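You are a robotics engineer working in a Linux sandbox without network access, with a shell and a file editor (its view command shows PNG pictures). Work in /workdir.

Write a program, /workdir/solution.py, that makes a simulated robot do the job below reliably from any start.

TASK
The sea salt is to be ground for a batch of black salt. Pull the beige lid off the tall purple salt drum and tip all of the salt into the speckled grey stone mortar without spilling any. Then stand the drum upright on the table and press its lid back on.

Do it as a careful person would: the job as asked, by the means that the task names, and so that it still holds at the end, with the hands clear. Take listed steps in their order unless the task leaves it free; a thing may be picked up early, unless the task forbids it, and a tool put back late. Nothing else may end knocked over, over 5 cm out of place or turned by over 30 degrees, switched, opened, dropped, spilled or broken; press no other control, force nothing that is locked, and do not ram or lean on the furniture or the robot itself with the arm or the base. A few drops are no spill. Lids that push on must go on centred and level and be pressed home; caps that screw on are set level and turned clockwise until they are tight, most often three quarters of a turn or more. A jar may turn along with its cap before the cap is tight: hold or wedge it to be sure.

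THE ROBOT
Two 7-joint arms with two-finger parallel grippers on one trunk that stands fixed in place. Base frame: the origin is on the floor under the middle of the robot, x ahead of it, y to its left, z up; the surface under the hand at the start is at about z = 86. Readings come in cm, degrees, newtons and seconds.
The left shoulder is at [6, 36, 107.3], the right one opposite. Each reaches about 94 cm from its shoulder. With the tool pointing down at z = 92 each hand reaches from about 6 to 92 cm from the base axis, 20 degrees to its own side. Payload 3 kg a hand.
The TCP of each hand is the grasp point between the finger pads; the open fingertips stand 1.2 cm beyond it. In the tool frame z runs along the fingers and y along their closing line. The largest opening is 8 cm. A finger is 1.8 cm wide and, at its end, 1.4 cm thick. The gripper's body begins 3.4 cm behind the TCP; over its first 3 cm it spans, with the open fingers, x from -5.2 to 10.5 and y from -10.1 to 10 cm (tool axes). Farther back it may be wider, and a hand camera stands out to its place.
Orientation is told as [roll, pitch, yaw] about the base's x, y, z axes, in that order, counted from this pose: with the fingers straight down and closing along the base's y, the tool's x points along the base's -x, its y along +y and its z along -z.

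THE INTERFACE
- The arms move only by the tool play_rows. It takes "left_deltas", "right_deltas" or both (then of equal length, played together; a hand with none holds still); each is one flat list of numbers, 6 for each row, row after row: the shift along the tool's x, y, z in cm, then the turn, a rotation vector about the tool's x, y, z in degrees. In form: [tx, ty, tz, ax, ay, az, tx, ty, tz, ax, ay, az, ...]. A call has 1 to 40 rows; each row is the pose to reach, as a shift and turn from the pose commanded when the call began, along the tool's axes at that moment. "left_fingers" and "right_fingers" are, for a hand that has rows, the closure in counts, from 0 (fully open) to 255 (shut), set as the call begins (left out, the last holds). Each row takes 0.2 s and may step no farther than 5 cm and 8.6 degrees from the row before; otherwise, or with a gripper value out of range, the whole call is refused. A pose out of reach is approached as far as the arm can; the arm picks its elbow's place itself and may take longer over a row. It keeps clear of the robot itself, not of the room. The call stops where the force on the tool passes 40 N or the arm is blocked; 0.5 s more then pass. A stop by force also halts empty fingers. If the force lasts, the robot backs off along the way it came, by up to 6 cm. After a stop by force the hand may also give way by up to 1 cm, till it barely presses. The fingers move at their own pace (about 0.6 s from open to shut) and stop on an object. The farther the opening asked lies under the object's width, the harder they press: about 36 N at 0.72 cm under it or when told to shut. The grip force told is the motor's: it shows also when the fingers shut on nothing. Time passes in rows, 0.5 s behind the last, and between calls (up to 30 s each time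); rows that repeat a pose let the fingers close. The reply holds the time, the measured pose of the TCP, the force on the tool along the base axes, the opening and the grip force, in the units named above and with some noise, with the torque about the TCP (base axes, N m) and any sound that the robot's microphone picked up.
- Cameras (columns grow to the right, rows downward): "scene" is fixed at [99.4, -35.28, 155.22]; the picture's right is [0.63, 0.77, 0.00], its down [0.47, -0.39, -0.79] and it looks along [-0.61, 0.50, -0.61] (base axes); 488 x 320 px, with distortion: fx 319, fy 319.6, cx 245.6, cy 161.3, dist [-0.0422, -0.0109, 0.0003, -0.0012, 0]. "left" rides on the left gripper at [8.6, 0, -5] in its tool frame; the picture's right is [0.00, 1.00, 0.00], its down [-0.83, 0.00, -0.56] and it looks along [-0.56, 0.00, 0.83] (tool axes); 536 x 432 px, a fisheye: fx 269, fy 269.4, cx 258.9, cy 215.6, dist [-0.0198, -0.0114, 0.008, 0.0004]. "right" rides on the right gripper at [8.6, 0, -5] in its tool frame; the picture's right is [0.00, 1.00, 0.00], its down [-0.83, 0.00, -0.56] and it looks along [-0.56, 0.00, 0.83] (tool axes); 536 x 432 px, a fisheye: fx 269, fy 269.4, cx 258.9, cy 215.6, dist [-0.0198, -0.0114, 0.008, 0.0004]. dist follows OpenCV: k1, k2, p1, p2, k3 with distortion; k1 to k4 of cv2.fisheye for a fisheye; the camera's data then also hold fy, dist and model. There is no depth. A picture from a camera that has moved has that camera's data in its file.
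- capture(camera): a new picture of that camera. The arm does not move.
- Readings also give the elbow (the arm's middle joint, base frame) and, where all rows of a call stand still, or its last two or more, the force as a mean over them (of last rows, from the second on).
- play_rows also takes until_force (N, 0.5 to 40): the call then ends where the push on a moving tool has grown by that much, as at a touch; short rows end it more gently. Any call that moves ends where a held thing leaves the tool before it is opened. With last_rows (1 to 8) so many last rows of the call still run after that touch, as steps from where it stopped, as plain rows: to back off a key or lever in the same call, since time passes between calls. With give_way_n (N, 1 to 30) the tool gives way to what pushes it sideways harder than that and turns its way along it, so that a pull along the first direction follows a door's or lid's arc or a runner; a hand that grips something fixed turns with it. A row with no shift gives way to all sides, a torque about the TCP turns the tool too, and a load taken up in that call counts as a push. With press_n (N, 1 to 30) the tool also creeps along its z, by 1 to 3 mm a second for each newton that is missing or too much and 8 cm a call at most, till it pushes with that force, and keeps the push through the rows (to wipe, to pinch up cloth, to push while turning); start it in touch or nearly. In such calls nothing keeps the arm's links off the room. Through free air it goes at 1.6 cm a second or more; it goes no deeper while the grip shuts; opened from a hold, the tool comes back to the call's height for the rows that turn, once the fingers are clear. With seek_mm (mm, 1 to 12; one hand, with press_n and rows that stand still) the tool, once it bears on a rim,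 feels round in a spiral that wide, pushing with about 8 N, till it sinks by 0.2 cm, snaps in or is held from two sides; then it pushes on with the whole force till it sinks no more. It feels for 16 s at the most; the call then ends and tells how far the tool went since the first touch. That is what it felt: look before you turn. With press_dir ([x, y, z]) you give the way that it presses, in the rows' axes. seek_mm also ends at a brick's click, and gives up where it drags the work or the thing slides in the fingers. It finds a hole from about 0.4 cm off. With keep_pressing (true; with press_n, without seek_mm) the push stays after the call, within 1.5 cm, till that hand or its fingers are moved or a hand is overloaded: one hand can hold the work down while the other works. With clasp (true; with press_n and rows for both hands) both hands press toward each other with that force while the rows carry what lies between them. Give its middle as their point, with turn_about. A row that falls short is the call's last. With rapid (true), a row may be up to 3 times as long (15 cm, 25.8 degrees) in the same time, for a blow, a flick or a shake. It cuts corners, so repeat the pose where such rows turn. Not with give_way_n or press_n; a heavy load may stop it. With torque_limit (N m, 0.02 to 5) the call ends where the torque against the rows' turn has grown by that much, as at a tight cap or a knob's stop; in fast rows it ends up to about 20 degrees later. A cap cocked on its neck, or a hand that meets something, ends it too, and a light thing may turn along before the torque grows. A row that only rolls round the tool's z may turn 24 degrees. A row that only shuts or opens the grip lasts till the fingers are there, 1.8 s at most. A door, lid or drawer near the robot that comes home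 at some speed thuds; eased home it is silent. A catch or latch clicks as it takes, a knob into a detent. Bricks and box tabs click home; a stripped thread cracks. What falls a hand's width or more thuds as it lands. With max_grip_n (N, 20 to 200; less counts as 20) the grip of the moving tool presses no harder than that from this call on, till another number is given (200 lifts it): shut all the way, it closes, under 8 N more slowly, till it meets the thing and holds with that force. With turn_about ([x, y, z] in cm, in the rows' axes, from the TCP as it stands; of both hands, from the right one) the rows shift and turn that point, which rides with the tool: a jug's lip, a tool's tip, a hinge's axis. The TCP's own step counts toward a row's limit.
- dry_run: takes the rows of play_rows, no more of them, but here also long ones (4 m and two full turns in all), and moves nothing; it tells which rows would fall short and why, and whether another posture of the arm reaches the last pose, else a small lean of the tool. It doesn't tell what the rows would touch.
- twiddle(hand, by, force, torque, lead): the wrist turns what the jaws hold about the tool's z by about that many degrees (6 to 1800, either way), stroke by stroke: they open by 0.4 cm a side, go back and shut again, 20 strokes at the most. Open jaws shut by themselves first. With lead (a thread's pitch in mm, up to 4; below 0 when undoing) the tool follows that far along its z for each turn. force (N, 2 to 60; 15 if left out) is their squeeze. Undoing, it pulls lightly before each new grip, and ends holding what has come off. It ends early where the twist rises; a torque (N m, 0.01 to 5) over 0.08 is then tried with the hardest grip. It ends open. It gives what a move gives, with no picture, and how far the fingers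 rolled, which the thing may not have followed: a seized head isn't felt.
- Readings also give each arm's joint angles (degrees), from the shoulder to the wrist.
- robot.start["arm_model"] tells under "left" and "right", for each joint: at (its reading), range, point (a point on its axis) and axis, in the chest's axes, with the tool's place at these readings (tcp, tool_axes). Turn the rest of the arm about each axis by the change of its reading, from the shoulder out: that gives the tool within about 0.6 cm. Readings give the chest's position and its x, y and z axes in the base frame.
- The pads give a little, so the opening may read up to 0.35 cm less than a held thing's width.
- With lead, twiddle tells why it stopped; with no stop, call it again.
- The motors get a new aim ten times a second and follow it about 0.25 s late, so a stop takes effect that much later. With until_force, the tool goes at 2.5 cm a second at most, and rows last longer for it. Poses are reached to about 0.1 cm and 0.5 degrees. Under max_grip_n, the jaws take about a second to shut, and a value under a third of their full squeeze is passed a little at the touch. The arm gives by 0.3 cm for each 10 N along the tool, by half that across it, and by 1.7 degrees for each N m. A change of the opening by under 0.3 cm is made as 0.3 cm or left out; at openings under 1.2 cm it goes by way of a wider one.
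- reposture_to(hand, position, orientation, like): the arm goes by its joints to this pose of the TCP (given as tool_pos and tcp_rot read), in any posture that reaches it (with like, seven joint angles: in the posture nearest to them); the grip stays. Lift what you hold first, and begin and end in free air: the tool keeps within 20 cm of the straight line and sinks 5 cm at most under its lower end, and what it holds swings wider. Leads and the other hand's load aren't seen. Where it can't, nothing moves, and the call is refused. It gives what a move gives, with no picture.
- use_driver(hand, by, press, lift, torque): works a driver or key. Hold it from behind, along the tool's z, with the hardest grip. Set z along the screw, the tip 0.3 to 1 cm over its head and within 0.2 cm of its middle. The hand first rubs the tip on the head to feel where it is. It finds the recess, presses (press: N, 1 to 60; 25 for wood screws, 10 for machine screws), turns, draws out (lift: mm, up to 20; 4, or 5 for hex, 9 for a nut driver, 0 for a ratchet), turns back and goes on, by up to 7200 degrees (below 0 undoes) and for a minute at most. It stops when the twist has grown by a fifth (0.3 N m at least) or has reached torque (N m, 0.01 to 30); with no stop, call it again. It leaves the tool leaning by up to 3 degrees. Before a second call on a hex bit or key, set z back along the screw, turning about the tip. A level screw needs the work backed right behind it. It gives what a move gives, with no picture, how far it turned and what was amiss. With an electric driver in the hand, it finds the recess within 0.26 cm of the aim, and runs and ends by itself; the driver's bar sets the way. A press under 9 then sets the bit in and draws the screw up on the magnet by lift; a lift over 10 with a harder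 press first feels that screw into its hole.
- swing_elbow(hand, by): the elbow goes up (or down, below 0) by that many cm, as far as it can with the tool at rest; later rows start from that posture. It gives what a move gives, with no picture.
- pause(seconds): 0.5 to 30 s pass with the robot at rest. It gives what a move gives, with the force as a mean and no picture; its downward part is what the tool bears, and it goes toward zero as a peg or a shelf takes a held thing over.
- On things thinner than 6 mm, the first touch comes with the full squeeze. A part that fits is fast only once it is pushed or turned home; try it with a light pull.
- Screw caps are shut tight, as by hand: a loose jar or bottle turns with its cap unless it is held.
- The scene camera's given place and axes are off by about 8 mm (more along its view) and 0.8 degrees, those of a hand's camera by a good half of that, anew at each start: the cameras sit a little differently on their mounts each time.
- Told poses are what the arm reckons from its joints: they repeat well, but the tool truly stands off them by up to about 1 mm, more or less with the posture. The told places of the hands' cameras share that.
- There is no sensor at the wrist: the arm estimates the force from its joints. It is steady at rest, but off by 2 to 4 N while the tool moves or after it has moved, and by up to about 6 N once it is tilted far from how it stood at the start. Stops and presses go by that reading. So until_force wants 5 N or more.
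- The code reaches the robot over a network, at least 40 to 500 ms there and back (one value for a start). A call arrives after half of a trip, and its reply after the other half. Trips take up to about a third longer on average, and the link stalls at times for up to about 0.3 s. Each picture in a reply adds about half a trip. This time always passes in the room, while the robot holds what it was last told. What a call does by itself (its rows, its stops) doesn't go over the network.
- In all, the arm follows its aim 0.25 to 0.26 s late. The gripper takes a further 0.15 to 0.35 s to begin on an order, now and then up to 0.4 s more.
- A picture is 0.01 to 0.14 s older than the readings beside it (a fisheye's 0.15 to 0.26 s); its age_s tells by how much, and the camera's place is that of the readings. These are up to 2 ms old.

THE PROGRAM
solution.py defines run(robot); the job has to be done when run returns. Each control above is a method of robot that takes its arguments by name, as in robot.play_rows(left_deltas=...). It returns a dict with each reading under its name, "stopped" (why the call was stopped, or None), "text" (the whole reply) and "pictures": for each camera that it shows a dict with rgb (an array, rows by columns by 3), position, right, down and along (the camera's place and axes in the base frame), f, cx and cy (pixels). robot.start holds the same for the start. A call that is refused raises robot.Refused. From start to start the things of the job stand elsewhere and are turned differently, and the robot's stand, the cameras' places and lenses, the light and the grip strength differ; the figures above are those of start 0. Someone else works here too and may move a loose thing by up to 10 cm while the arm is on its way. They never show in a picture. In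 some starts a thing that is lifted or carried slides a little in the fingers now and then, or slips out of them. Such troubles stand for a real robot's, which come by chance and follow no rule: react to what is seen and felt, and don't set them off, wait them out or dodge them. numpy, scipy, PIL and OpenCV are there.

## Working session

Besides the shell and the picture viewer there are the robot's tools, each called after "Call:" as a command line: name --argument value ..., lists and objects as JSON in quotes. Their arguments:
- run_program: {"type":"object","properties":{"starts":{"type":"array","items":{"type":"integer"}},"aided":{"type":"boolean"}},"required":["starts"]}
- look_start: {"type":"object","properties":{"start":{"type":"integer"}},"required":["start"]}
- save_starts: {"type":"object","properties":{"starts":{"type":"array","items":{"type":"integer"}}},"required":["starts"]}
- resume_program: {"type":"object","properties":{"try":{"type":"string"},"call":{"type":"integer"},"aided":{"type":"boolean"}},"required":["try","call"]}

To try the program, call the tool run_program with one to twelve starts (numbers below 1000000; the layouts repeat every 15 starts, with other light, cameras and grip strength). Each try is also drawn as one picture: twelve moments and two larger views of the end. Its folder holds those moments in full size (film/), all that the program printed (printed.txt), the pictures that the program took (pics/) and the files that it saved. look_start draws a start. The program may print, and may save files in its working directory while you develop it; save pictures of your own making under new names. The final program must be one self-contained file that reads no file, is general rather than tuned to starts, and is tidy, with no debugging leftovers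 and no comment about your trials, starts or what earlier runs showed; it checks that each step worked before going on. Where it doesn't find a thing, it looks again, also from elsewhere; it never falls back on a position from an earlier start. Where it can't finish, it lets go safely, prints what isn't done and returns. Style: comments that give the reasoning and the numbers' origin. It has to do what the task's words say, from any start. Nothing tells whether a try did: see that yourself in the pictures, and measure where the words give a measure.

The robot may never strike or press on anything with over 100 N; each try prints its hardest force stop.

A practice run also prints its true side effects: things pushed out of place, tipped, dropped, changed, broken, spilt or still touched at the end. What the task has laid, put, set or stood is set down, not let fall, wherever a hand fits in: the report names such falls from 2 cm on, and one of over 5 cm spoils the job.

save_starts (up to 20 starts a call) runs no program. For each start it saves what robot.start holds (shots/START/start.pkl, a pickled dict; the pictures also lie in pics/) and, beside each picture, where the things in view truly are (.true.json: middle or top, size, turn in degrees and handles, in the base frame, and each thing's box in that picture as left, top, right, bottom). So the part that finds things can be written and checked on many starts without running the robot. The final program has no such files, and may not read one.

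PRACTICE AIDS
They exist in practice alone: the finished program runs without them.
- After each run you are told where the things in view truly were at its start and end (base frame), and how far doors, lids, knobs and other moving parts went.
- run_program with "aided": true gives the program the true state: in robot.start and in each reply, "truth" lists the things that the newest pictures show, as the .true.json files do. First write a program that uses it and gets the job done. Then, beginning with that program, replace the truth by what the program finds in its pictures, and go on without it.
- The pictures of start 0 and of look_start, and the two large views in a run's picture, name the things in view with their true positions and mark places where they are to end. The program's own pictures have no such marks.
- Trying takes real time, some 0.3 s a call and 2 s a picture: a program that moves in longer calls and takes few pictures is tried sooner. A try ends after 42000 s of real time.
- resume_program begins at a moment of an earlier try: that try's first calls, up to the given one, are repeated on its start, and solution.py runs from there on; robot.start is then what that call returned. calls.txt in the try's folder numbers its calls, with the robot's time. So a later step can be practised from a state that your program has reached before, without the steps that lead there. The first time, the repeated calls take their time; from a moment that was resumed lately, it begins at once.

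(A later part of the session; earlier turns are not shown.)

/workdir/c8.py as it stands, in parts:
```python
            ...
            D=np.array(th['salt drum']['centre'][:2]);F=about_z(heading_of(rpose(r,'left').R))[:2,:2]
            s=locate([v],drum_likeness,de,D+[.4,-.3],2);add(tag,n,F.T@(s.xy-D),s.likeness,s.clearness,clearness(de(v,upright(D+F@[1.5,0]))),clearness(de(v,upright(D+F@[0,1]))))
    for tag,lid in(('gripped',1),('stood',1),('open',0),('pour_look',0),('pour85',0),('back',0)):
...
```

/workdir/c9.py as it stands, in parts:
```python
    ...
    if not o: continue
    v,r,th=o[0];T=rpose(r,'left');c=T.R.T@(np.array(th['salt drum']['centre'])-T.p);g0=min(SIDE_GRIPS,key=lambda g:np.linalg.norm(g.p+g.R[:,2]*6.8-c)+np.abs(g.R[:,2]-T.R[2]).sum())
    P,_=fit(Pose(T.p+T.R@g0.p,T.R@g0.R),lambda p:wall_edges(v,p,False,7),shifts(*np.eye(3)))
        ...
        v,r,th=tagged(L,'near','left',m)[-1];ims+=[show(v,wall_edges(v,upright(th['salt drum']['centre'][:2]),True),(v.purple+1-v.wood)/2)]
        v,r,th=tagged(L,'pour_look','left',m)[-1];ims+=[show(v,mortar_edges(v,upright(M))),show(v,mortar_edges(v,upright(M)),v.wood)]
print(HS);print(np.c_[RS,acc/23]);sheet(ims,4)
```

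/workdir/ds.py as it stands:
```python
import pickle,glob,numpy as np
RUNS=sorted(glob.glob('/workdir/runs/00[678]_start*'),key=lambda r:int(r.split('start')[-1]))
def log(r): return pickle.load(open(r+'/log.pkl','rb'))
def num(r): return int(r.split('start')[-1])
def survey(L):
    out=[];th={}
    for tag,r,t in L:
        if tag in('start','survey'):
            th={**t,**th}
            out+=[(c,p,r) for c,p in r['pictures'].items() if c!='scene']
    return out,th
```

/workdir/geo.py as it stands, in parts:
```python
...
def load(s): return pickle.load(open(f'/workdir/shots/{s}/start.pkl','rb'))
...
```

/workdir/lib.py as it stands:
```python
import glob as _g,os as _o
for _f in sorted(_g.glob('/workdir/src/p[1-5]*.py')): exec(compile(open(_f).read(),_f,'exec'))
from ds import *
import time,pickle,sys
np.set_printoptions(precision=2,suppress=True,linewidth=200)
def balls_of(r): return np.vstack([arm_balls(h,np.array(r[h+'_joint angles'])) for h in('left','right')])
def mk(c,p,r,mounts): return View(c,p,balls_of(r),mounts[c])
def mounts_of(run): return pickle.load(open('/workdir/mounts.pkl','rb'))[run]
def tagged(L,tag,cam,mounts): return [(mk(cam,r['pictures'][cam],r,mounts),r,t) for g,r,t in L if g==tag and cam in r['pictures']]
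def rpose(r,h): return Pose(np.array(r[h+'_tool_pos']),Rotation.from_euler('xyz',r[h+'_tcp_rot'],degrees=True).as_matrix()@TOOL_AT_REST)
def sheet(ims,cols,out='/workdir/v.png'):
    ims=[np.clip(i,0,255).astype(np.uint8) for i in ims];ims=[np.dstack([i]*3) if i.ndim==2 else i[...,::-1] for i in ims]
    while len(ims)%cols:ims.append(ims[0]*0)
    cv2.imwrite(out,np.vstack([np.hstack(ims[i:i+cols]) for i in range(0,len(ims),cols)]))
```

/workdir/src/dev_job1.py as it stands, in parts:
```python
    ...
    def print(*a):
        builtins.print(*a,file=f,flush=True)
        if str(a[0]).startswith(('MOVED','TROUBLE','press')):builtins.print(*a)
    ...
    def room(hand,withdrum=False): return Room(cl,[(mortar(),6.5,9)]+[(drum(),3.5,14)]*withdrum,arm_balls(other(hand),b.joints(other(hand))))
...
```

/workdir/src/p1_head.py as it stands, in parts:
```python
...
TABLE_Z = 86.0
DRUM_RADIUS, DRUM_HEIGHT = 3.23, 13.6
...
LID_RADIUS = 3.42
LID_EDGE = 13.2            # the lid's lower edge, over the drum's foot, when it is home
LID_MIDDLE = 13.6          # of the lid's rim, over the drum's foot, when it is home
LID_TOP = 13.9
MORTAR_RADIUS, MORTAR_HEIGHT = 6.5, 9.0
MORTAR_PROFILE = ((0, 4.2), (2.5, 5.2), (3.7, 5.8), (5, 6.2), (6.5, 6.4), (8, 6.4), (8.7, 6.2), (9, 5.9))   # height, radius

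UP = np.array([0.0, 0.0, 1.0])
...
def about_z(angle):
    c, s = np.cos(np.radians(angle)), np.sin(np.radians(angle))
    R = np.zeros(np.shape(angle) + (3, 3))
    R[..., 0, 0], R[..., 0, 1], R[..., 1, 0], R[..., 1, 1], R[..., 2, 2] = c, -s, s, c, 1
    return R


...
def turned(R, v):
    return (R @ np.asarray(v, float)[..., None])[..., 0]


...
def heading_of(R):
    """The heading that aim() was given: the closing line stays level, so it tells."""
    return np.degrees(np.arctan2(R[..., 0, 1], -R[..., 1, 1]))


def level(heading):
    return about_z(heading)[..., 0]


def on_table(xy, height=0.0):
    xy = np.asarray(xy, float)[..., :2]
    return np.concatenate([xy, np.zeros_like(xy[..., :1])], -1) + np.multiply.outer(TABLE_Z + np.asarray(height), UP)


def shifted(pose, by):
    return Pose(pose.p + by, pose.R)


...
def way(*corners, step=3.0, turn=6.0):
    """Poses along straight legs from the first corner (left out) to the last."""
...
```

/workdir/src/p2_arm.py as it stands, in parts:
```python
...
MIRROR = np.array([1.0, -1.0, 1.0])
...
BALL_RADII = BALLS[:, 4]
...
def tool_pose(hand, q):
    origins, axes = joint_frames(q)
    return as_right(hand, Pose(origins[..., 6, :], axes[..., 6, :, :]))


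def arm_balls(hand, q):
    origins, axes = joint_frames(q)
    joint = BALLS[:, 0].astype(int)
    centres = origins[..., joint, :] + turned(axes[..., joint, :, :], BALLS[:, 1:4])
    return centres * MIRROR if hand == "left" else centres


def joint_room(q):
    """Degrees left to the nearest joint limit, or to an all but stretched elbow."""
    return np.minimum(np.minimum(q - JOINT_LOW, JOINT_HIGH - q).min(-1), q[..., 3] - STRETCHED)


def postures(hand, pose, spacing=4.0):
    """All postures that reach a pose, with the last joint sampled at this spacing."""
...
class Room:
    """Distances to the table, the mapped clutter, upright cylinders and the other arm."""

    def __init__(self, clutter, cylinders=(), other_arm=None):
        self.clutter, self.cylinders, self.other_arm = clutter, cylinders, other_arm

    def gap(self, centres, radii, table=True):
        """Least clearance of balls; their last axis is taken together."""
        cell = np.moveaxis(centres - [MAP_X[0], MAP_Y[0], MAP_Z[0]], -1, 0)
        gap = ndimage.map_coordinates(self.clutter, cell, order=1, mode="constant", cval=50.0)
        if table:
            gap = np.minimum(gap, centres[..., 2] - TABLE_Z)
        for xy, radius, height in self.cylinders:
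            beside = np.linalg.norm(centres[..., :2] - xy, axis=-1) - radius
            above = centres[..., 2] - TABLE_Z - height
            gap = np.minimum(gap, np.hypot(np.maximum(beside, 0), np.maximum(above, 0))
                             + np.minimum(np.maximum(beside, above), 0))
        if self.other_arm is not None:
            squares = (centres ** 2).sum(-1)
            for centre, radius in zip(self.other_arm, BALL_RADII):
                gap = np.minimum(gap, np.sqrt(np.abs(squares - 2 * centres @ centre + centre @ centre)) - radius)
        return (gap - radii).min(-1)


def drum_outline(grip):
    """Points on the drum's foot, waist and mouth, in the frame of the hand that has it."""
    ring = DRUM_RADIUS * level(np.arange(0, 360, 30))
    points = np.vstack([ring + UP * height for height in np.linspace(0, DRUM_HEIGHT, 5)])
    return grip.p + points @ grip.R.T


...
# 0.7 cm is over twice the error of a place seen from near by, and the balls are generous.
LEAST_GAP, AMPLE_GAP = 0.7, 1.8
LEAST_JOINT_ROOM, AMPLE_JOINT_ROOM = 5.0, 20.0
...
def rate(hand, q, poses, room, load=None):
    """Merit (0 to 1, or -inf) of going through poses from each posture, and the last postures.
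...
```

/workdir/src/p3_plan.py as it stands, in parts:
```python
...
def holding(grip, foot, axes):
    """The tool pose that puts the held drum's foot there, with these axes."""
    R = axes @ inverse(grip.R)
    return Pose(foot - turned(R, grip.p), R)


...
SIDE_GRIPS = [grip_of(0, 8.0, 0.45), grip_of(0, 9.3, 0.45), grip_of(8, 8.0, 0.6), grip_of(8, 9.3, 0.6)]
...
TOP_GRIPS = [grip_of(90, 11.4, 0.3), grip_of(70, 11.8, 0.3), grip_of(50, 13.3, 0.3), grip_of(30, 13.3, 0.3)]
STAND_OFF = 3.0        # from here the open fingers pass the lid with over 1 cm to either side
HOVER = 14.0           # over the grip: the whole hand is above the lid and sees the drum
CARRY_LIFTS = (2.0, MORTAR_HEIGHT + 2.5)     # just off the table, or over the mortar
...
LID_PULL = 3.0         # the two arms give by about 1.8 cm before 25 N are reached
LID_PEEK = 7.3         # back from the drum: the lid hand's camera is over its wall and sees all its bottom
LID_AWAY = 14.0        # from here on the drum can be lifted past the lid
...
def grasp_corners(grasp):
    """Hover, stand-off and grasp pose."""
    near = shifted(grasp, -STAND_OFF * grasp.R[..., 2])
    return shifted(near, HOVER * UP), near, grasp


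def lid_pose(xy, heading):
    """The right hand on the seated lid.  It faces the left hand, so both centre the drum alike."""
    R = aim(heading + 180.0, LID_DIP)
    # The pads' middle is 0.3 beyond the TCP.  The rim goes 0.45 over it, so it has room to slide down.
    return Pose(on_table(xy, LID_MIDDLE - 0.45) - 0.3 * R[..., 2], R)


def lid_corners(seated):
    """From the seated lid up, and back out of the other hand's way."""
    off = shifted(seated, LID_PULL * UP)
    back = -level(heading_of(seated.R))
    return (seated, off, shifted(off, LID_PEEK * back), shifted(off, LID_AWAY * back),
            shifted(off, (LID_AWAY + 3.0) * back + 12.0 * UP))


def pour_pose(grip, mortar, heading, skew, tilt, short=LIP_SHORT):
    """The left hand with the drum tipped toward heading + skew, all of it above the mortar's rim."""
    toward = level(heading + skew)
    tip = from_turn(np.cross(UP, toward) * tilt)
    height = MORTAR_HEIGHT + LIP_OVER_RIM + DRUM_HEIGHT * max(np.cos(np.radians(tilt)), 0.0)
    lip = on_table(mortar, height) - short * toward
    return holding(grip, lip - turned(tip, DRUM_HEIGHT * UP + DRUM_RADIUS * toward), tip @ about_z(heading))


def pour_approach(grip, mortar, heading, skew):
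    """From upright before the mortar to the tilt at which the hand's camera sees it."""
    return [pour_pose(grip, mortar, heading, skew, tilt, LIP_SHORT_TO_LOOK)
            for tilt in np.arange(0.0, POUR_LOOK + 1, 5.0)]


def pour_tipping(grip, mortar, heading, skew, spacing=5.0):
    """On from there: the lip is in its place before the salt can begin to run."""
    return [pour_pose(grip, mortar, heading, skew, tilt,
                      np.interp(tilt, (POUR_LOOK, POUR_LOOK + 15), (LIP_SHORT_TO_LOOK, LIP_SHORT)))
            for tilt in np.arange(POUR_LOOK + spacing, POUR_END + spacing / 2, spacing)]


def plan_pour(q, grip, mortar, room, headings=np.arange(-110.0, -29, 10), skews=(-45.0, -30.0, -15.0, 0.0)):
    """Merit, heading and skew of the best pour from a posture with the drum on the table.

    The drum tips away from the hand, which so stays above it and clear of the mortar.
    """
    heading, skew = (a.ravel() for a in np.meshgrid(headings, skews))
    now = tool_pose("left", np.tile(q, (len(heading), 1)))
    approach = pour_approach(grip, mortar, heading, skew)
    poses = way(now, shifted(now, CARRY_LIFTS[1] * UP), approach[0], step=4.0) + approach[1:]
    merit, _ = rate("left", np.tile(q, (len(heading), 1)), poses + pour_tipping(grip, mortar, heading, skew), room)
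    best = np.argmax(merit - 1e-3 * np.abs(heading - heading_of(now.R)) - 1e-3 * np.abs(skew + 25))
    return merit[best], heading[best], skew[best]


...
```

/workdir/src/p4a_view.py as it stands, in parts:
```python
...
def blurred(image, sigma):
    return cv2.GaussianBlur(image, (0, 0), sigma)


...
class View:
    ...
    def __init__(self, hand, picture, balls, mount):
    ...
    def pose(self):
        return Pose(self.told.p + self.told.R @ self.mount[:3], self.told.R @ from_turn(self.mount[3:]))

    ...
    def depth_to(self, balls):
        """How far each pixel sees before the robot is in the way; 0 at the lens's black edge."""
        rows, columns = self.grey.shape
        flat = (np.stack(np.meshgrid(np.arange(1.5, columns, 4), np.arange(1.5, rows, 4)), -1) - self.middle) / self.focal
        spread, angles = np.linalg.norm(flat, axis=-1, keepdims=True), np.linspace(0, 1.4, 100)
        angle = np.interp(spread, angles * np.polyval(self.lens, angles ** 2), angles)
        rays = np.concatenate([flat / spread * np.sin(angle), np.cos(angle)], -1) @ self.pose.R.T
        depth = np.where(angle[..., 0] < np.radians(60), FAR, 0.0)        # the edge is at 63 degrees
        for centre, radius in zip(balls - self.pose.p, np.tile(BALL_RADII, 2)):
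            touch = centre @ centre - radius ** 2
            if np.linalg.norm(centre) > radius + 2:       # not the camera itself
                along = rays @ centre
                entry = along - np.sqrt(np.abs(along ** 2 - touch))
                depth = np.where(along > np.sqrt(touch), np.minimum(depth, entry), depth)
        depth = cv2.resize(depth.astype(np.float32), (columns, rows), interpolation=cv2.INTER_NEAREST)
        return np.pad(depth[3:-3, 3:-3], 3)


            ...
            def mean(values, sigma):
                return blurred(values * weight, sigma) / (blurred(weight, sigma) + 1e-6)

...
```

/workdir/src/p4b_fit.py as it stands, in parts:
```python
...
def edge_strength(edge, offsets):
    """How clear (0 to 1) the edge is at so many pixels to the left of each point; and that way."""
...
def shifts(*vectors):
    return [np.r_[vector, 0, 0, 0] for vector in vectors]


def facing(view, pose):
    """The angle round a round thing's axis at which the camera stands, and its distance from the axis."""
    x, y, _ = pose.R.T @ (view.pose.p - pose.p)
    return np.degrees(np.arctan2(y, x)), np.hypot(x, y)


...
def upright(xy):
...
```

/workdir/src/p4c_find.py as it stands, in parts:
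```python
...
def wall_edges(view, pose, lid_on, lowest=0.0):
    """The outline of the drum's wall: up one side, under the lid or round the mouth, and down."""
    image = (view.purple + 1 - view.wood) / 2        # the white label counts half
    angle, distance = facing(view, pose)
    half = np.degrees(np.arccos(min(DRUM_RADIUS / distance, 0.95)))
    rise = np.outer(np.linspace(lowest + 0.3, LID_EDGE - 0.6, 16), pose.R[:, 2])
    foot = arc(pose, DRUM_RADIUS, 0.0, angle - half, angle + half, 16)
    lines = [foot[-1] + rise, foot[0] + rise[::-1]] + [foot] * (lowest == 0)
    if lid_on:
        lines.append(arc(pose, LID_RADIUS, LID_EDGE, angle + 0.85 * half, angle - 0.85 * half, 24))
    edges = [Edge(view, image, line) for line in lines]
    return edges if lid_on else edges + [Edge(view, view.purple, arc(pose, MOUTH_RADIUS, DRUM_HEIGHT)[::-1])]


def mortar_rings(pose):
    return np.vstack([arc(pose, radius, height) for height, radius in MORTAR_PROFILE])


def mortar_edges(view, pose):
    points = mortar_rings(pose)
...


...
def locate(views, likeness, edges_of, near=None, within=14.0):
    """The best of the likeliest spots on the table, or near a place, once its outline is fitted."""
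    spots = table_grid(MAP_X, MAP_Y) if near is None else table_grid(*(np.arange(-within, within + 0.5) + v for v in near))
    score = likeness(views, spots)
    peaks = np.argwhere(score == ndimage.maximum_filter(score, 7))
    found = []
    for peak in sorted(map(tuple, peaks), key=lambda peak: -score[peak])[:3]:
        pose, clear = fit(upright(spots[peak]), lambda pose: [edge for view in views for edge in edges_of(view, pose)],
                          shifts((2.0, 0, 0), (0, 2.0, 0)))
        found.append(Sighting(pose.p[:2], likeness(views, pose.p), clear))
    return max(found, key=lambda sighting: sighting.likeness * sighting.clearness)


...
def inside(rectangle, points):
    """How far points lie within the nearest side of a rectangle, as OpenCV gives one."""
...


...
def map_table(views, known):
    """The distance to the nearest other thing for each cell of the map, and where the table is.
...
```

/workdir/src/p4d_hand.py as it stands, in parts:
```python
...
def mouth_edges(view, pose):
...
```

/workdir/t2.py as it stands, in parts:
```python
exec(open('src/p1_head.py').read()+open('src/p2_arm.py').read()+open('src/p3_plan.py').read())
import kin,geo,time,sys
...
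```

View /workdir/v.png

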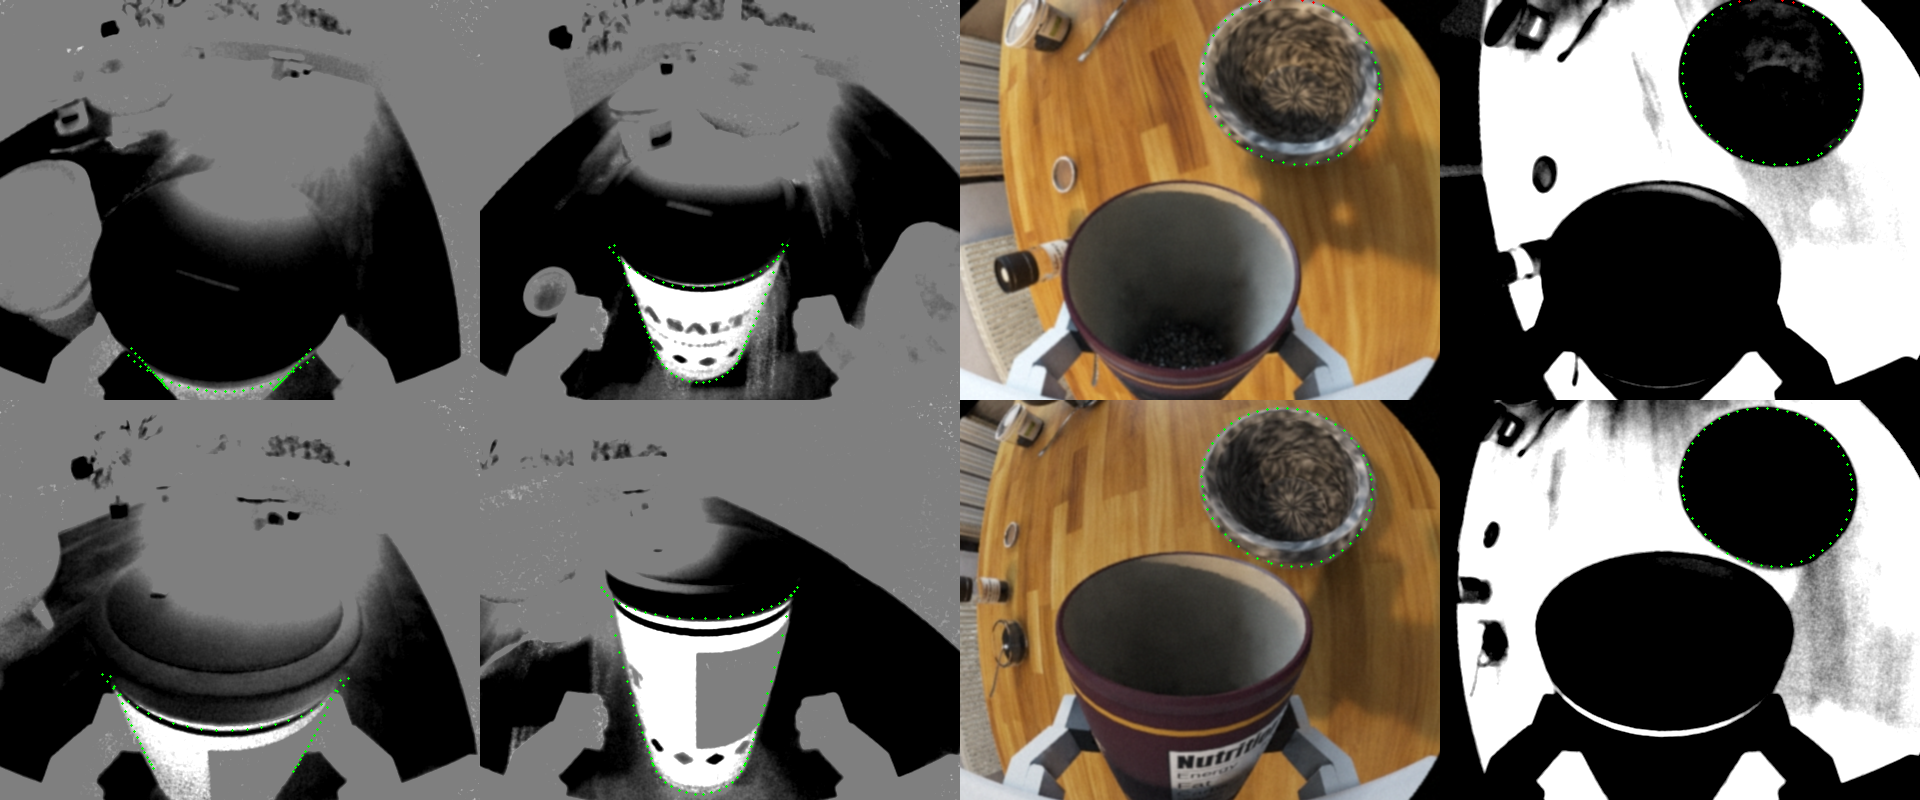

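```bash
cd /workdir; cat > c10.py <<'E'
from lib import *
A=B=C=Dm=0;HS=np.arange(12.3,13.3,.05);RS=np.arange(3.15,3.46,.025);MS=np.arange(-.1,.31,.05);o3=np.linspace(-1,1,3)
for run in RUNS:
    L=log(run);m=mounts_of(run);n=num(run);M=np.array(survey(L)[1]['mortar']['centre'][:2])
    o=tagged(L,'open','left',m)
    if not o: continue
    v,r,th=o[0];D=np.array(th['salt drum']['centre'][:2])
    P,_=fit(upright(D),lambda p:mouth_edges(v,p),shifts(*np.eye(3)*.7));a,d=facing(v,P);img=(v.purple+1-v.wood)/2
    C=C+np.array([np.mean([edge_strength(Edge(v,img,P.p+R*level(a+s*np.degrees(np.arccos(R/d)))+np.outer(np.linspace(10,12,8)[::s],UP)),o3)[0].mean() for s in(1,-1)]) for R in RS])
    A=A+np.array([[edge_strength(Edge(v,img,arc(P,3.3,H,a+s*45,a-s*45,24)),o3)[0].mean() for H in HS] for s in(1,-1)])
    for v,r,th in tagged(L,'pour_look','left',m):
        row=[]
        for g in MS:
            MORTAR_PROFILE0=((0,4.2),(2.5,5.2),(3.7,5.8),(5,6.2),(6.5,6.4),(8,6.4),(8.7,6.2),(9,5.9))
            mortar_edges.__globals__['MORTAR_PROFILE']=[(h,R+g) for h,R in MORTAR_PROFILE0]
            row.append(fit(upright(M),lambda p:mortar_edges(v,p),shifts((1,0,0),(0,1,0)))[1])
        Dm=Dm+np.array(row)
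print(np.vstack([HS,A/23]));print(np.vstack([RS,C/23]));print(np.vstack([MS,Dm/21]))
E
python3 c10.py
```

```text
[[12.3  12.35 12.4  12.45 12.5  12.55 12.6  12.65 12.7  12.75 12.8  12.85 12.9  12.95 13.   13.05 13.1  13.15 13.2  13.25]
 [ 0.01  0.01  0.01  0.01  0.02  0.04  0.09  0.2   0.33  0.42  0.41  0.32  0.2   0.1   0.05  0.02  0.01  0.01  0.01  0.01]
 [ 0.14  0.11  0.1   0.09  0.08  0.07  0.06  0.05  0.04  0.04  0.05  0.12  0.25  0.39  0.45  0.41  0.32  0.23  0.18  0.14]]
[[3.15 3.17 3.2  3.22 3.25 3.27 3.3  3.32 3.35 3.37 3.4  3.42 3.45]
 [0.16 0.18 0.21 0.22 0.21 0.17 0.12 0.08 0.05 0.03 0.02 0.02 0.02]]
[[-0.1  -0.05  0.    0.05  0.1   0.15  0.2   0.25  0.3 ]
 [ 0.47  0.49  0.52  0.55  0.59  0.67  0.74  0.79  0.81]]
```

```bash
cd /workdir/src; python3 - <<'E'
s=open('p1_head.py').read()
s=s.replace('''LID_EDGE = 13.2            # the lid's lower edge, over the drum's foot, when it is home
''','''LID_EDGE = (3.35, 13.25)   # the lid's lower edge when it is home: radius, height over the drum's foot
GOLD_RING = (12.65, 12.88)     # printed on the wall, between these heights
''').replace("= 6.5, 9.0","= 6.7, 9.0").replace("((0, 4.2), (2.5, 5.2), (3.7, 5.8), (5, 6.2), (6.5, 6.4), (8, 6.4), (8.7, 6.2), (9, 5.9))","((0, 4.3), (2.5, 5.3), (3.7, 6), (5, 6.4), (6.5, 6.6), (8, 6.7), (8.7, 6.5), (9, 6.2))")
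open('p1_head.py','w').write(s)
s=open('p4c_find.py').read()
a=s.index("    rise = np.outer");b=s.index("    edges = [Edge(view, image")
s=s[:a]+'''    rise = np.outer(np.linspace(lowest + 0.3, 11.5, 20), pose.R[:, 2])      # the lid hides what is higher
    foot = arc(pose, DRUM_RADIUS, 0.0, angle - half, angle + half, 16)
    lines = [foot[-1] + rise, foot[0] + rise[::-1]] + [foot] * (lowest == 0)
    front = (angle + 0.8 * half, angle - 0.8 * half, 14)
    if lid_on:
        lines.append(arc(pose, *LID_EDGE, *front))
    if distance < 12:         # from near by the gold ring shows, and would pass for the lid's edge
        lines += [arc(pose, DRUM_RADIUS, GOLD_RING[0], *front), arc(pose, DRUM_RADIUS, GOLD_RING[1], *front)[::-1]]
'''+s[b:]
s=s.replace("return max(found, key=lambda sighting: sighting.likeness * sighting.clearness)","return max(found, key=lambda sighting: sighting.likeness * sighting.clearness ** 2)")
open('p4c_find.py','w').write(s)
E
cd ..; sed -i "s/s=locate(\[v\],drum_likeness,de,D+\[.4,-.3\],2);/P,c=fit(upright(D+[.4,-.3]),lambda p:de(v,p),shifts((1,0,0),(0,1,0)));s=Sighting(P.p[:2],drum_likeness([v],P.p),c);/" c8.py; python3 c8.py | grep -A2 -E "^(hover|near|open|back|pour.* mortar|stood)"
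```

```text
hover 29
   mean [-0.18 -0.06  0.29  0.46  0.04  0.1 ] sd [0.21 0.09 0.12 0.08 0.04 0.04]
   min  [-0.67 -0.26  0.05  0.25  0.    0.04] [ 7 15 11 11 19 11] max [0.22 0.12 0.61 0.66 0.19 0.21] [ 6 16 15 15 15  6]
near 29
   mean [-0.14 -0.12  0.54  0.7   0.09  0.13] sd [0.16 0.09 0.1  0.07 0.04 0.01]
   min  [-0.5  -0.34  0.33  0.53  0.02  0.1 ] [ 7 19 23 27  6  5] max [0.08 0.03 0.79 0.81 0.17 0.16] [ 6  8 15 15 15 13]
--
stood 24
   mean [-0.08 -0.2  -0.68  0.54] sd [0.15 0.16 0.54 0.06]
   min  [-0.28 -0.57 -1.6   0.38] [23 27  5 22] max [0.36 0.06 0.97 0.68] [19 13 19 21]
open 23
   mean [-0.01 -0.13  0.08  0.64] sd [0.09 0.17 0.3  0.05]
   min  [-0.2  -0.56 -0.43  0.53] [23 27 23 23] max [0.26 0.16 0.73 0.74] [27 13 24  3]
--
pour_look mortar 21
   mean [-0.1  -0.17  0.82  0.83] sd [0.16 0.17 0.06 0.08]
   min  [-0.55 -0.43  0.59  0.61] [27  2  1  1] max [0.24 0.14 0.89 0.9 ] [20 15  4 14]
--
pour85 mortar 21
   mean [-0.04  0.07  0.81  0.67] sd [0.22 0.16 0.07 0.17]
   min  [-0.44 -0.14  0.55  0.45] [29 29 27 19] max [0.39 0.5  0.88 0.94] [20 27  4 14]
back 21
   mean [-0.02 -0.13  0.58  0.66] sd [0.08 0.18 1.67 0.05]
   min  [-0.13 -0.58 -0.29  0.57] [13 27 23 23] max [0.21 0.15 7.71 0.73] [27 13  4  3]
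```

```bash
cd /workdir; cat > c11.py <<'E'
from lib import *
rows=[[],[]]
for run in RUNS:
    if '008' not in run: continue
    L=log(run);m=mounts_of(run);out=[]
    if not tagged(L,'empty','right',m): continue
    for i,tag in enumerate(('full','empty')):
        v,r,th=tagged(L,tag,'right',m)[0];D=np.array(th['salt drum']['centre'][:2])
        p,s=fit(upright(D),lambda p:mouth_edges(v,p),shifts(*np.eye(3)*[1.5,1.5,.1]));F=about_z(heading_of(rpose(r,'right').R))
        a,b=np.meshgrid(np.linspace(-4,4,180),np.linspace(4,-4,180));P=p.p+.2*UP+np.dstack([b,-a,0*a])@F.T
        raw=[x for g,x,t in L if g==tag and 'right' in x['pictures']][0]['pictures']['right']['rgb'].astype(np.float32)
        rows[i].append(v.at(raw,P)*3.5)
        g=v.grey;rough=np.abs(blurred(g,.5)-blurred(g,2));k=np.hypot(a,b)<2.5
        out+=[v.at(g,P)[k].mean(),np.sqrt((v.at(rough,P)[k]**2).mean()),v.at(rough,P)[k].max()]
    print(num(run),np.array(out))
sheet(rows[0]+rows[1],len(rows[0]))
E
python3 c11.py
```

```text
15 [29.92  4.16 21.51 26.5   0.6   2.19]
17 [28.89  4.37 25.65 24.47  1.93 12.77]
18 [31.23  4.79 32.35 32.54  1.59 10.28]
19 [32.63  4.29 24.72 30.42  0.48  5.18]
20 [28.62  4.26 20.55 25.48  0.72  5.32]
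22 [30.83  4.04 19.65 23.69  0.52  2.47]
23 [33.91  5.23 32.55 26.53  0.58  2.35]
24 [33.23  4.29 23.14 31.56  0.59  9.67]
27 [44.83  5.18 27.8  48.55  1.08  5.16]
29 [33.43  4.66 40.85 31.68  0.5   1.96]
```

View /workdir/v.png

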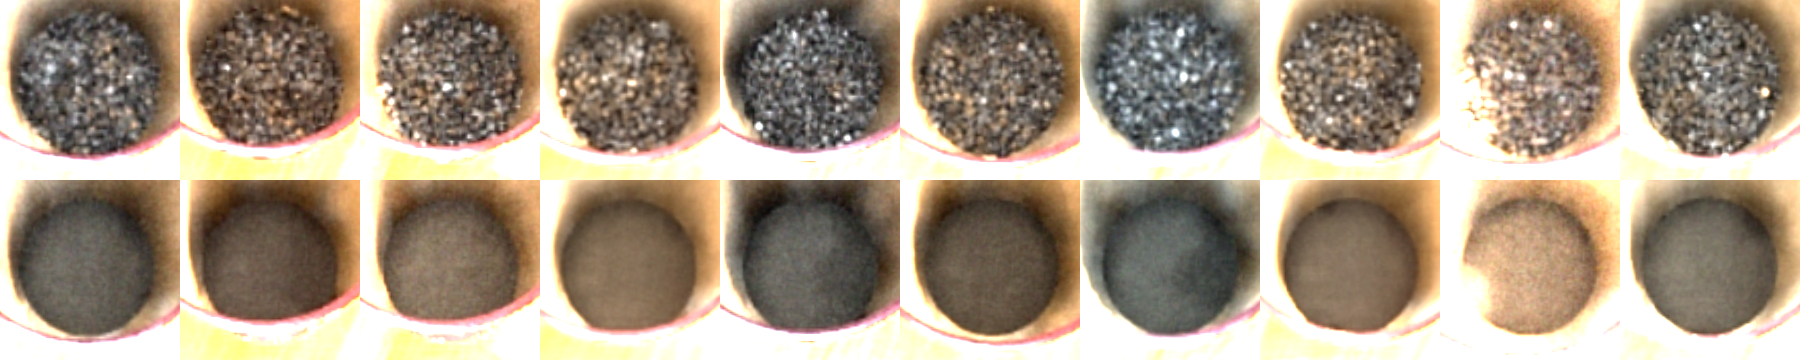

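```bash
cd /workdir/src; cp p3_plan.py ../p3_old.txt; python3 - <<'E'
s=open('p2_arm.py').read()
s=s.replace('''    return centres * MIRROR if hand == "left" else centres

''','''    return centres * MIRROR if hand == "left" else centres


def arm_as_obstacle(hand, q, with_lid=False):
    """Rows of centre and radius."""
    balls = np.c_[arm_balls(hand, q), BALL_RADII]
    return np.vstack([balls, np.r_[tool_pose(hand, q).p, LID_RADIUS + 1.0]]) if with_lid else balls

''')
s=s.replace('''    def __init__(self, clutter, cylinders=(), other_arm=None):
        self.clutter, self.cylinders, self.other_arm = clutter, cylinders, other_arm
''','''    def __init__(self, clutter, cylinders=(), balls=()):
        self.clutter, self.cylinders, self.balls = clutter, tuple(cylinders), balls

    def with_drum(self, xy):
        return Room(self.clutter, self.cylinders + ((xy, LID_RADIUS, LID_TOP),), self.balls)

    def with_arm(self, hand, q, with_lid=False):
        return Room(self.clutter, self.cylinders, arm_as_obstacle(hand, q, with_lid))
''')
s=s.replace('''        if self.other_arm is not None:
            squares = (centres ** 2).sum(-1)
            for centre, radius in zip(self.other_arm, BALL_RADII):
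                gap = np.minimum(gap, np.sqrt(np.abs(squares - 2 * centres @ centre + centre @ centre)) - radius)
''','''        squares = (centres ** 2).sum(-1)
        for ball in self.balls:
            gap = np.minimum(gap, np.sqrt(np.abs(squares - 2 * centres @ ball[:3] + ball[:3] @ ball[:3])) - ball[3])
''')
s=s.replace("AMPLE_GAP = 0.7, 1.8","AMPLE_GAP = 0.7, 1.8")
s+='''def plan_swing(hand, start, goal, room):
    """Postures by which the arm gets to another one in free air, or None."""
    share = np.linspace(0, 1, 41)[:, None]
    # Leaning the shoulder back half way there raises the hand over what is in between.
    ways = [start + (goal - start) * share - np.sin(np.pi * share) * [0, back, 0, 0, 0, 0, 0] for back in (0, 12, 24, 40)]
    gaps = [room.gap(arm_balls(hand, q), BALL_RADII) if joint_room(q).min() > 0 else np.zeros(41) for q in ways]
    best = int(np.argmax([min(gap[4:-4].min(), gap.min() + 2, 5.0) for gap in gaps]))
    if gaps[best][1:].min() < min(LEAST_GAP, gaps[0][0]):
        return None
    # In legs of 40 degrees at most, the arm can't stray far from the way that was checked.
    legs = int(np.ceil(np.abs(np.diff(ways[best], axis=0)).max() + 1e-6))
    return list(ways[best][np.linspace(0, 40, legs + 1).round().astype(int)[1:]])


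'''
open('p2_arm.py','w').write(s)
s=open('p4a_view.py').read()
s=s.replace("zip(balls - self.pose.p, np.tile(BALL_RADII, 2))","zip(balls[:, :3] - self.pose.p, balls[:, 3])")
open('p4a_view.py','w').write(s)

s=open('p3_plan.py').read()
s=s[:s.index("def plan_pour(")]
s=s.replace("HOVER = 14.0           # over the grip: the whole hand is above the lid and sees the drum","HOVER_UP, HOVER_BACK = 13.0, 5.0      # from there: the hand is above the lid and sees the whole drum")
s=s.replace("    return shifted(near, HOVER * UP), near, grasp","    return shifted(near, HOVER_UP * UP - HOVER_BACK * level(heading_of(grasp.R))), near, grasp")
s=s.replace("LID_PEEK = 7.3 ","LID_PEEK = 7.1 ")
a=s.index("def lid_corners(");b=s.index("def pour_pose(")
s=s[:a]+'''LidCorners = namedtuple("LidCorners", "seated off peek away high")


def lid_corners(seated):
    """From the seated lid up, and back out of the other hand's way."""
    off = shifted(seated, LID_PULL * UP)
    back = -level(heading_of(seated.R))
    return LidCorners(seated, off, shifted(off, LID_PEEK * back), shifted(off, LID_AWAY * back),
                      shifted(off, (LID_AWAY + 3.0) * back + 12.0 * UP))


def waiting_ways(corners):
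    """Ways for the lid to where it can wait during the pour; the short and low ones first."""
    return [[corners.away], [corners.away, corners.high]] + [
        [corners.away, corners.high, shifted(corners.high, (x, y, 0.0))] for x, y in ((-4, -14), (-12, -24), (0, -28), (-6, -40))]


def lid_outline(R):
    """Points round the held lid, in the frame of the hand, whose axes are R."""
    return LID_RADIUS * level(np.arange(0, 360, 45)) @ R


'''+s[b:]
s+='''def raised(tool, grip, height):
    """The tool's pose, moved up or down till the held drum's foot is that high over the table."""
    return shifted(tool, np.multiply.outer(TABLE_Z + height - (tool.p + turned(tool.R, grip.p))[..., 2], UP))


Pour = namedtuple("Pour", "merit which heading skew")


def plan_pour(q, grip, mortar, room):
    """The best pour from any of some postures that hold the drum upright.

    The drum tips away from the hand, which so stays above it and clear of the mortar.
    """
    which, heading, skew = (a.ravel() for a in np.meshgrid(
        np.arange(len(q)), np.arange(-130.0, -9, 12), (-45.0, -30.0, -15.0, 0.0)))
    now = tool_pose("left", q[which])
    approach = pour_approach(grip, mortar, heading, skew)
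    poses = way(now, raised(now, grip, CARRY_LIFTS[1]), approach[0], step=4.0) + approach[1:]
    merit, _ = rate("left", q[which], poses + pour_tipping(grip, mortar, heading, skew), room, drum_outline(grip))
    best = np.argmax(merit - 1e-3 * np.abs(heading - heading_of(now.R)) - 1e-3 * np.abs(skew + 25))
    return Pour(merit[best], which[best], heading[best], skew[best])


def plan_wait(left, right, corners, grip, mortar, room, enough):
    """Where the lid is to wait so that there is a pour: the number of that way, and the pour."""
    best = (None, Pour(-np.inf, 0, 0.0, 0.0))
    for number, lid_way in enumerate(waiting_ways(corners)):
        poses = way(tool_pose("right", right), *lid_way, step=4.0)
        clear, ends = rate("right", right[None], poses, room, lid_outline(corners.seated.R))
        if clear[0] > 0:
            pour = plan_pour(left[None], grip, mortar, room.with_arm("right", ends[0], with_lid=True))
            best = max(best, (number, pour), key=lambda option: option[1].merit)
            if pour.merit >= enough:
                break
    return best


def plan_lid(xy, heading, room):
    """Merit of the right hand's way to the lid, and its postures on the lid and at the start of that way."""
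    corners = lid_corners(lid_pose(xy, heading))
    q = postures("right", corners.seated, spacing=8.0)
    if not len(q):
        return -np.inf, None, None
    merit, ends = rate("right", q, way(*corners, step=4.0), room)
    best = np.argmax(merit - 1e-3 * np.abs(ends[:, 2]))     # of equals, the one with the elbow on top
    return merit[best], q[best], ends[best]


# A place and a hold from which the drum can be opened, poured and shut, with the postures
# in which the two hands begin their ways to the drum and to its lid.
Station = namedtuple("Station", "xy heading grip left right")


def plan_station(xy, heading, mortar, room, enough):
    merit, on_lid, over_lid = plan_lid(xy, heading, room)
    if merit < enough:
        return None
    for grip in SIDE_GRIPS[:2]:
        corners = grasp_corners(holding(grip, on_table(xy), about_z(heading)))
        q = postures("left", corners[2], spacing=4.0)
        q = q[(q[:, 4] > 0) & (np.abs(q[:, 2]) < 80)]       # only this wrist can roll far enough to pour
        if not len(q):
            continue
        merit, hover = rate("left", q, way(*corners[::-1]), room)
        good = np.flatnonzero(merit >= max(enough, merit.max() - 0.15))
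        if len(good):
            good = good[np.argsort(q[good, 2])][np.unique(np.linspace(0, len(good) - 1, 3).astype(int))]
            pour = plan_pour(q[good], grip, mortar, room)
            k, lid = good[pour.which], lid_corners(lid_pose(xy, heading))
            if pour.merit >= enough and plan_wait(q[k], on_lid, lid, grip, mortar, room, enough)[1].merit >= enough:
                return Station(np.array(xy), heading, grip, hover[k], over_lid)
    return None


def work_places(drum, mortar, room, table):
    """Places and headings that have room for the left hand, the handiest first.

    Headings round -65 put the forearm along the closing line, so that its roll does the pour.
    """
    spots = np.array([drum] + [(x, y) for x in np.arange(46.0, 74, 3) for y in np.arange(-17.0, 35, 3)])
    spots = spots[(inside(table, spots) > 10) & (room.gap(on_table(spots, 3.0)[:, None], DRUM_RADIUS, table=False) > 2.0)]
    options = []
    for xy in spots:
        for heading in (-80.0, -65.0, -50.0):
            corners = grasp_corners(holding(SIDE_GRIPS[0], on_table(xy), about_z(heading)))
            q = postures("left", corners[2], spacing=12.0)
            q = q[(joint_room(q) > 15) & (q[:, 4] > 0)]
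            if not len(q):
                continue
            balls = arm_balls("left", q[np.argmin(np.abs(q[:, 2]))])
            gap = min(room.gap(balls + corner.p - corners[2].p, BALL_RADII, table=False) for corner in corners[1:])
            lid_way = xy + np.outer(np.linspace(0, LID_AWAY, 8), level(heading)[:2])
            over_mortar = max(MORTAR_RADIUS + 2 * LID_RADIUS - np.linalg.norm(lid_way - mortar, axis=1).min(), 0)
            # Room counts most, and a lid that isn't carried over the mortar; then short ways.
            carry = np.linalg.norm(xy - drum)
            cost = (8 * max(4.0 - gap, 0) + 3 * over_mortar + 0.3 * np.linalg.norm(xy - mortar) + 0.3 * carry
                    + 4 * (carry > 0) + 0.1 * abs(heading + 65) + 0.5 * max(xy[0] - 64, 0))
            if gap > 1.5:
                options.append((cost, xy, heading))
    return [option[1:] for option in sorted(options, key=lambda option: option[0])]


def plan_stations(drum, mortar, room, table, count=4):
    """A few stations, well apart; just one if the drum stands at the best already."""
    places, stations = work_places(drum, mortar, room, table), []
    for enough in (0.75, 0.4):
        tried = []
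        for xy, heading in places:
            if (all(np.linalg.norm(xy - station.xy) > 7 for station in stations) and len(tried) < 20
                    and all(np.linalg.norm(xy - old) > 4 or heading != old_heading for old, old_heading in tried)):
                tried.append((xy, heading))
                stations += filter(None, [plan_station(xy, heading, mortar, room, enough)])
                if len(stations) == count or stations and np.allclose(stations[0].xy, drum):
                    return stations
    return stations


def carry_corners(start, goal, lift):
    lift = np.multiply.outer(lift, UP)
    return start, shifted(start, lift), shifted(goal, lift), goal


def grasps(hand, grip_list, drum, room):
    """Ways to take the drum, best first: merits, grips, headings, and postures at it and over it."""
    style, heading, q = [], [], []
    for k, grip in enumerate(grip_list):
        for angle in np.arange(-180.0, 180, 5 if grip_list is SIDE_GRIPS else 15):
            found = postures(hand, holding(grip, on_table(drum), about_z(angle)), spacing=6.0)
            found = found[joint_room(found) > LEAST_JOINT_ROOM]
            if len(found):
                gap = np.minimum(room.gap(arm_balls(hand, found), BALL_RADII), AMPLE_GAP)
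                order = np.argsort(-gap - 0.02 * np.minimum(joint_room(found), 30) + 0.002 * np.abs(found[:, 2]))
                for i in order[gap[order] > LEAST_GAP][:6:2]:
                    style, heading, q = style + [k], heading + [angle], q + [found[i]]
    if not q:
        return []
    merit, hover = rate(hand, q, way(*grasp_corners(tool_pose(hand, np.array(q)))[::-1], step=2.0), room)
    # The grips are listed best first, and a heading like a station's saves a swing.
    liking = merit - 0.04 * np.array(style) - 1e-3 * np.abs(np.add(heading, 65))
    return [(merit[k], grip_list[style[k]], heading[k], q[k], hover[k]) for k in np.argsort(-liking) if merit[k] > 0]


Fetch = namedtuple("Fetch", "merit hand grip heading hover station last_heading lift")


def plan_carry(hand, grasp, stations, room):
    """The best way to take the drum, upright, from a grasp to a station, and to leave it there."""
    grasp_merit, grip, heading, q, hover = grasp
    spot, lift, swing = (a.ravel() for a in np.meshgrid(np.arange(len(stations)), CARRY_LIFTS, (-50.0, -25, 0, 25, 50)))
    goal = holding(grip, on_table([stations[k].xy for k in spot]), about_z(heading + swing))
    q = np.tile(q, (len(spot), 1))
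    merit, ends = rate(hand, q, way(*carry_corners(tool_pose(hand, q), goal, lift), step=4.0), room, drum_outline(grip))
    merit = np.minimum(np.minimum(merit, grasp_merit), rate(hand, ends, way(*grasp_corners(goal)[::-1]), room)[0])
    merit = merit - 0.02 * spot - 0.01 * lift - 2e-4 * np.abs(swing)      # a low carry is the safest
    k = np.argmax(merit)
    return Fetch(merit[k], hand, grip, heading, hover, stations[spot[k]], heading + swing[k], lift[k])


def plan_fetch(drum, stations, rooms, can_swing):
    """How to bring the drum to a station: with the left hand and from the side, if that has room."""
    best = None
    for hand in ("left", "right"):
        for grip_list in (SIDE_GRIPS, TOP_GRIPS):
            options = grasps(hand, grip_list, drum, rooms[hand])
            for grasp in options[:8] + options[8:60:4]:
                if (best is None or grasp[0] > best.merit) and can_swing(hand, grasp[4]):
                    fetch = plan_carry(hand, grasp, stations, rooms[hand])
                    if fetch.merit > (0 if best is None else best.merit):
                        best = fetch
                    if fetch.merit > 0.85:
                        return best
        if best is not None and best.merit > 0.3:
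            break
    return best


'''
open('p3_plan.py','w').write(s)
E
cd ..; sed -i "s/return np.vstack(\[arm_balls(h,/return np.vstack([arm_as_obstacle(h,/" lib.py
cat > c12.py <<'E'
from lib import *
out={}
for run in RUNS:
    L=log(run);m=mounts_of(run);V,th=survey(L);views=[mk(c,p,r,m) for c,p,r in V]
    D=np.array(th['salt drum']['centre'][:2]);M=np.array(th['mortar']['centre'][:2])
    cl,table,H=map_table(views,[np.vstack([arc(upright(D),3.5,h) for h in(0,14)]),mortar_rings(upright(M))])
    r=V[-1][2];out[num(run)]=(cl.astype(np.float32),table,D,M,np.array(r['left_joint angles']),np.array(r['right_joint angles']))
pickle.dump(out,open('maps.pkl','wb'))
E
python3 c12.py
cat > t3.py <<'E'
from lib import *
for n,(cl,table,D,M,ql,qr) in pickle.load(open('maps.pkl','rb')).items():
    if n%2!=int(sys.argv[1]): continue
    t=time.time();room=Room(cl,[(M,MORTAR_RADIUS,9)]);st=plan_stations(D,M,room,table);t1=time.time()-t;Q={'left':ql,'right':qr}
    rooms={'left':room.with_arm('right',qr),'right':room.with_arm('left',ql)}
    s=f'{n} D{D} M{M} {t1:.0f}s '+' '.join(f'({x.xy[0]:.0f},{x.xy[1]:.0f},{x.heading:.0f})' for x in st)
    if st and not np.allclose(st[0].xy,D):
        f=plan_fetch(D,st,rooms,lambda h,q:plan_swing(h,Q[h],q,rooms[h].with_drum(D)) is not None)
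        s+=f' {time.time()-t-t1:.0f}s '+('NO FETCH' if f is None else f'{f.merit:.2f} {f.hand} dip{np.degrees(np.arcsin(-f.grip.R[2,2])):.0f} hd {f.heading}->{f.last_heading} to {f.station.xy} lift {f.lift}')
    print(s,flush=True)
E
export OMP_NUM_THREADS=1; python3 t3.py 0 > o0 & python3 t3.py 1 > o1; wait; cat o0 o1 | sort -n
```

```text
0 D[60.8 11.5] M[57.4 27.7] 1s (46,4,-65) (52,-2,-65) (49,-11,-65) (46,34,-65) 0s 0.88 left dip-0 hd 10.0->10.0 to [46.  4.] lift 11.5
1 D[69.3 22.1] M[60.3 -0.4] 2s (61,25,-65) (55,31,-65) (73,13,-80) (49,25,-65) 0s 0.98 left dip-0 hd -65.0->-65.0 to [61. 25.] lift 2.0
2 D[59.6 -4.2] M[71.7 19.6] 1s (52,4,-65) (55,16,-65) (49,-5,-65) (46,10,-65) 0s 0.97 left dip-0 hd -65.0->-90.0 to [52.  4.] lift 2.0
3 D[71.8  0.1] M[44.   6.3] 1s (64,13,-65) (55,19,-65) (61,25,-65) (73,13,-80) 0s 0.98 left dip-0 hd -65.0->-65.0 to [64. 13.] lift 2.0
4 D[95.1  9.8] M[81.3 34.8] 1s (64,16,-65) (61,25,-65) (64,7,-65) (55,19,-65) 1s 0.38 left dip30 hd 0.0->25.0 to [64. 16.] lift 2.0
5 D[85.7  4.4] M[60.3 24.8] 1s (52,-2,-65) (46,4,-65) (55,-11,-65) (46,31,-80) 0s 0.89 left dip8 hd -65.0->-65.0 to [52. -2.] lift 11.5
6 D[69.2 -3.6] M[69.5 18.7] 1s (55,-2,-65) (52,7,-65) (52,16,-65) (58,-11,-80) 0s 0.97 left dip-0 hd -10.0->15.0 to [55. -2.] lift 2.0
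7 D[86.5  9.7] M[69.   9.8] 1s (52,10,-65) (52,-5,-65) (49,19,-65) (55,-14,-65) 0s 0.86 left dip50 hd -45.0->-45.0 to [52. 10.] lift 11.5
8 D[72.9  6.7] M[56.4 22.9] 1s (46,-2,-65) (52,-8,-65) (58,-14,-65) (49,-17,-80) 0s 0.93 left dip-0 hd -100.0->-125.0 to [ 58. -14.] lift 2.0
10 D[ 62.9 -10.5] M[71.7 17.7] 1s (55,-2,-65) (52,7,-65) (55,16,-65) (55,-14,-65) 0s 0.98 left dip-0 hd -65.0->-65.0 to [55. -2.] lift 2.0
11 D[86.9 17.1] M[59.2 23.5] 1s (49,-2,-65) (46,31,-80) (49,-11,-80) (55,-17,-80) 0s 0.94 left dip-0 hd 15.0->15.0 to [ 49. -11.] lift 2.0
12 D[83.7  2.4] M[52.2 12.7] 1s (64,25,-80) (70,19,-80) (73,10,-80) (55,31,-65) 2s 0.38 left dip-0 hd -50.0->-50.0 to [64. 25.] lift 2.0
13 D[88.4 15.8] M[61. 21.] 1s (46,28,-80) (49,-2,-65) (55,-8,-65) (46,-11,-80) 0s 0.86 left dip8 hd 45.0->45.0 to [49. -2.] lift 11.5
14 D[63.4 -1.3] M[67.1 33.6] 1s (55,10,-65) (55,-2,-65) (49,16,-65) (49,4,-65) 0s 0.98 left dip-0 hd -65.0->-65.0 to [55. 10.] lift 2.0
15 D[60.8 11.5] M[57.4 27.7] 1s (46,4,-65) (52,-2,-65) (49,-11,-65) (46,34,-65) 0s 0.88 left dip-0 hd 10.0->10.0 to [46.  4.] lift 11.5
16 D[69.3 22.1] M[60.3 -0.4] 2s (61,25,-65) (55,31,-65) (73,13,-80) (49,25,-65) 0s 0.98 left dip-0 hd -65.0->-65.0 to [61. 25.] lift 2.0
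17 D[59.6 -4.2] M[71.7 19.6] 1s (52,4,-65) (55,16,-65) (49,-5,-65) (46,10,-65) 0s 0.98 left dip-0 hd -65.0->-65.0 to [52.  4.] lift 2.0
18 D[71.8  0.1] M[44.   6.3] 1s (64,13,-65) (55,19,-65) (61,25,-65) (73,13,-80) 0s 0.98 left dip-0 hd -65.0->-65.0 to [64. 13.] lift 2.0
19 D[95.1  9.8] M[81.3 34.8] 1s (64,16,-65) (61,25,-65) (64,7,-65) (55,19,-65) 1s 0.38 left dip30 hd 0.0->25.0 to [64. 16.] lift 2.0
20 D[85.7  4.4] M[60.3 24.8] 1s (52,-2,-65) (46,4,-65) (55,-11,-65) (46,31,-80) 0s 0.89 left dip8 hd -65.0->-65.0 to [52. -2.] lift 11.5
21 D[69.2 -3.6] M[69.5 18.7] 1s (55,-2,-65) (52,7,-65) (52,16,-65) (58,-11,-80) 0s 0.97 left dip-0 hd -10.0->15.0 to [55. -2.] lift 2.0
22 D[86.5  9.7] M[69.   9.8] 1s (52,10,-65) (52,-5,-65) (49,19,-65) (55,-14,-65) 0s 0.86 left dip50 hd -45.0->-45.0 to [52. 10.] lift 11.5
23 D[72.9  6.7] M[56.4 22.9] 1s (46,-2,-65) (52,-8,-65) (58,-14,-65) (46,-14,-80) 0s 0.93 left dip-0 hd -100.0->-125.0 to [ 58. -14.] lift 2.0
24 D[66.7 11. ] M[78.3 39.2] 0s (67,11,-65)
27 D[83.7  2.4] M[52.2 12.7] 1s (64,25,-80) (70,19,-80) (73,10,-80) (55,31,-65) 1s 0.86 left dip70 hd -45.0->-45.0 to [64. 25.] lift 2.0
29 D[63.4 -1.3] M[67.1 33.6] 1s (61,4,-65) (55,10,-65) (55,-2,-65) (49,16,-65) 0s 0.98 left dip-0 hd -65.0->-65.0 to [61.  4.] lift 2.0
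```

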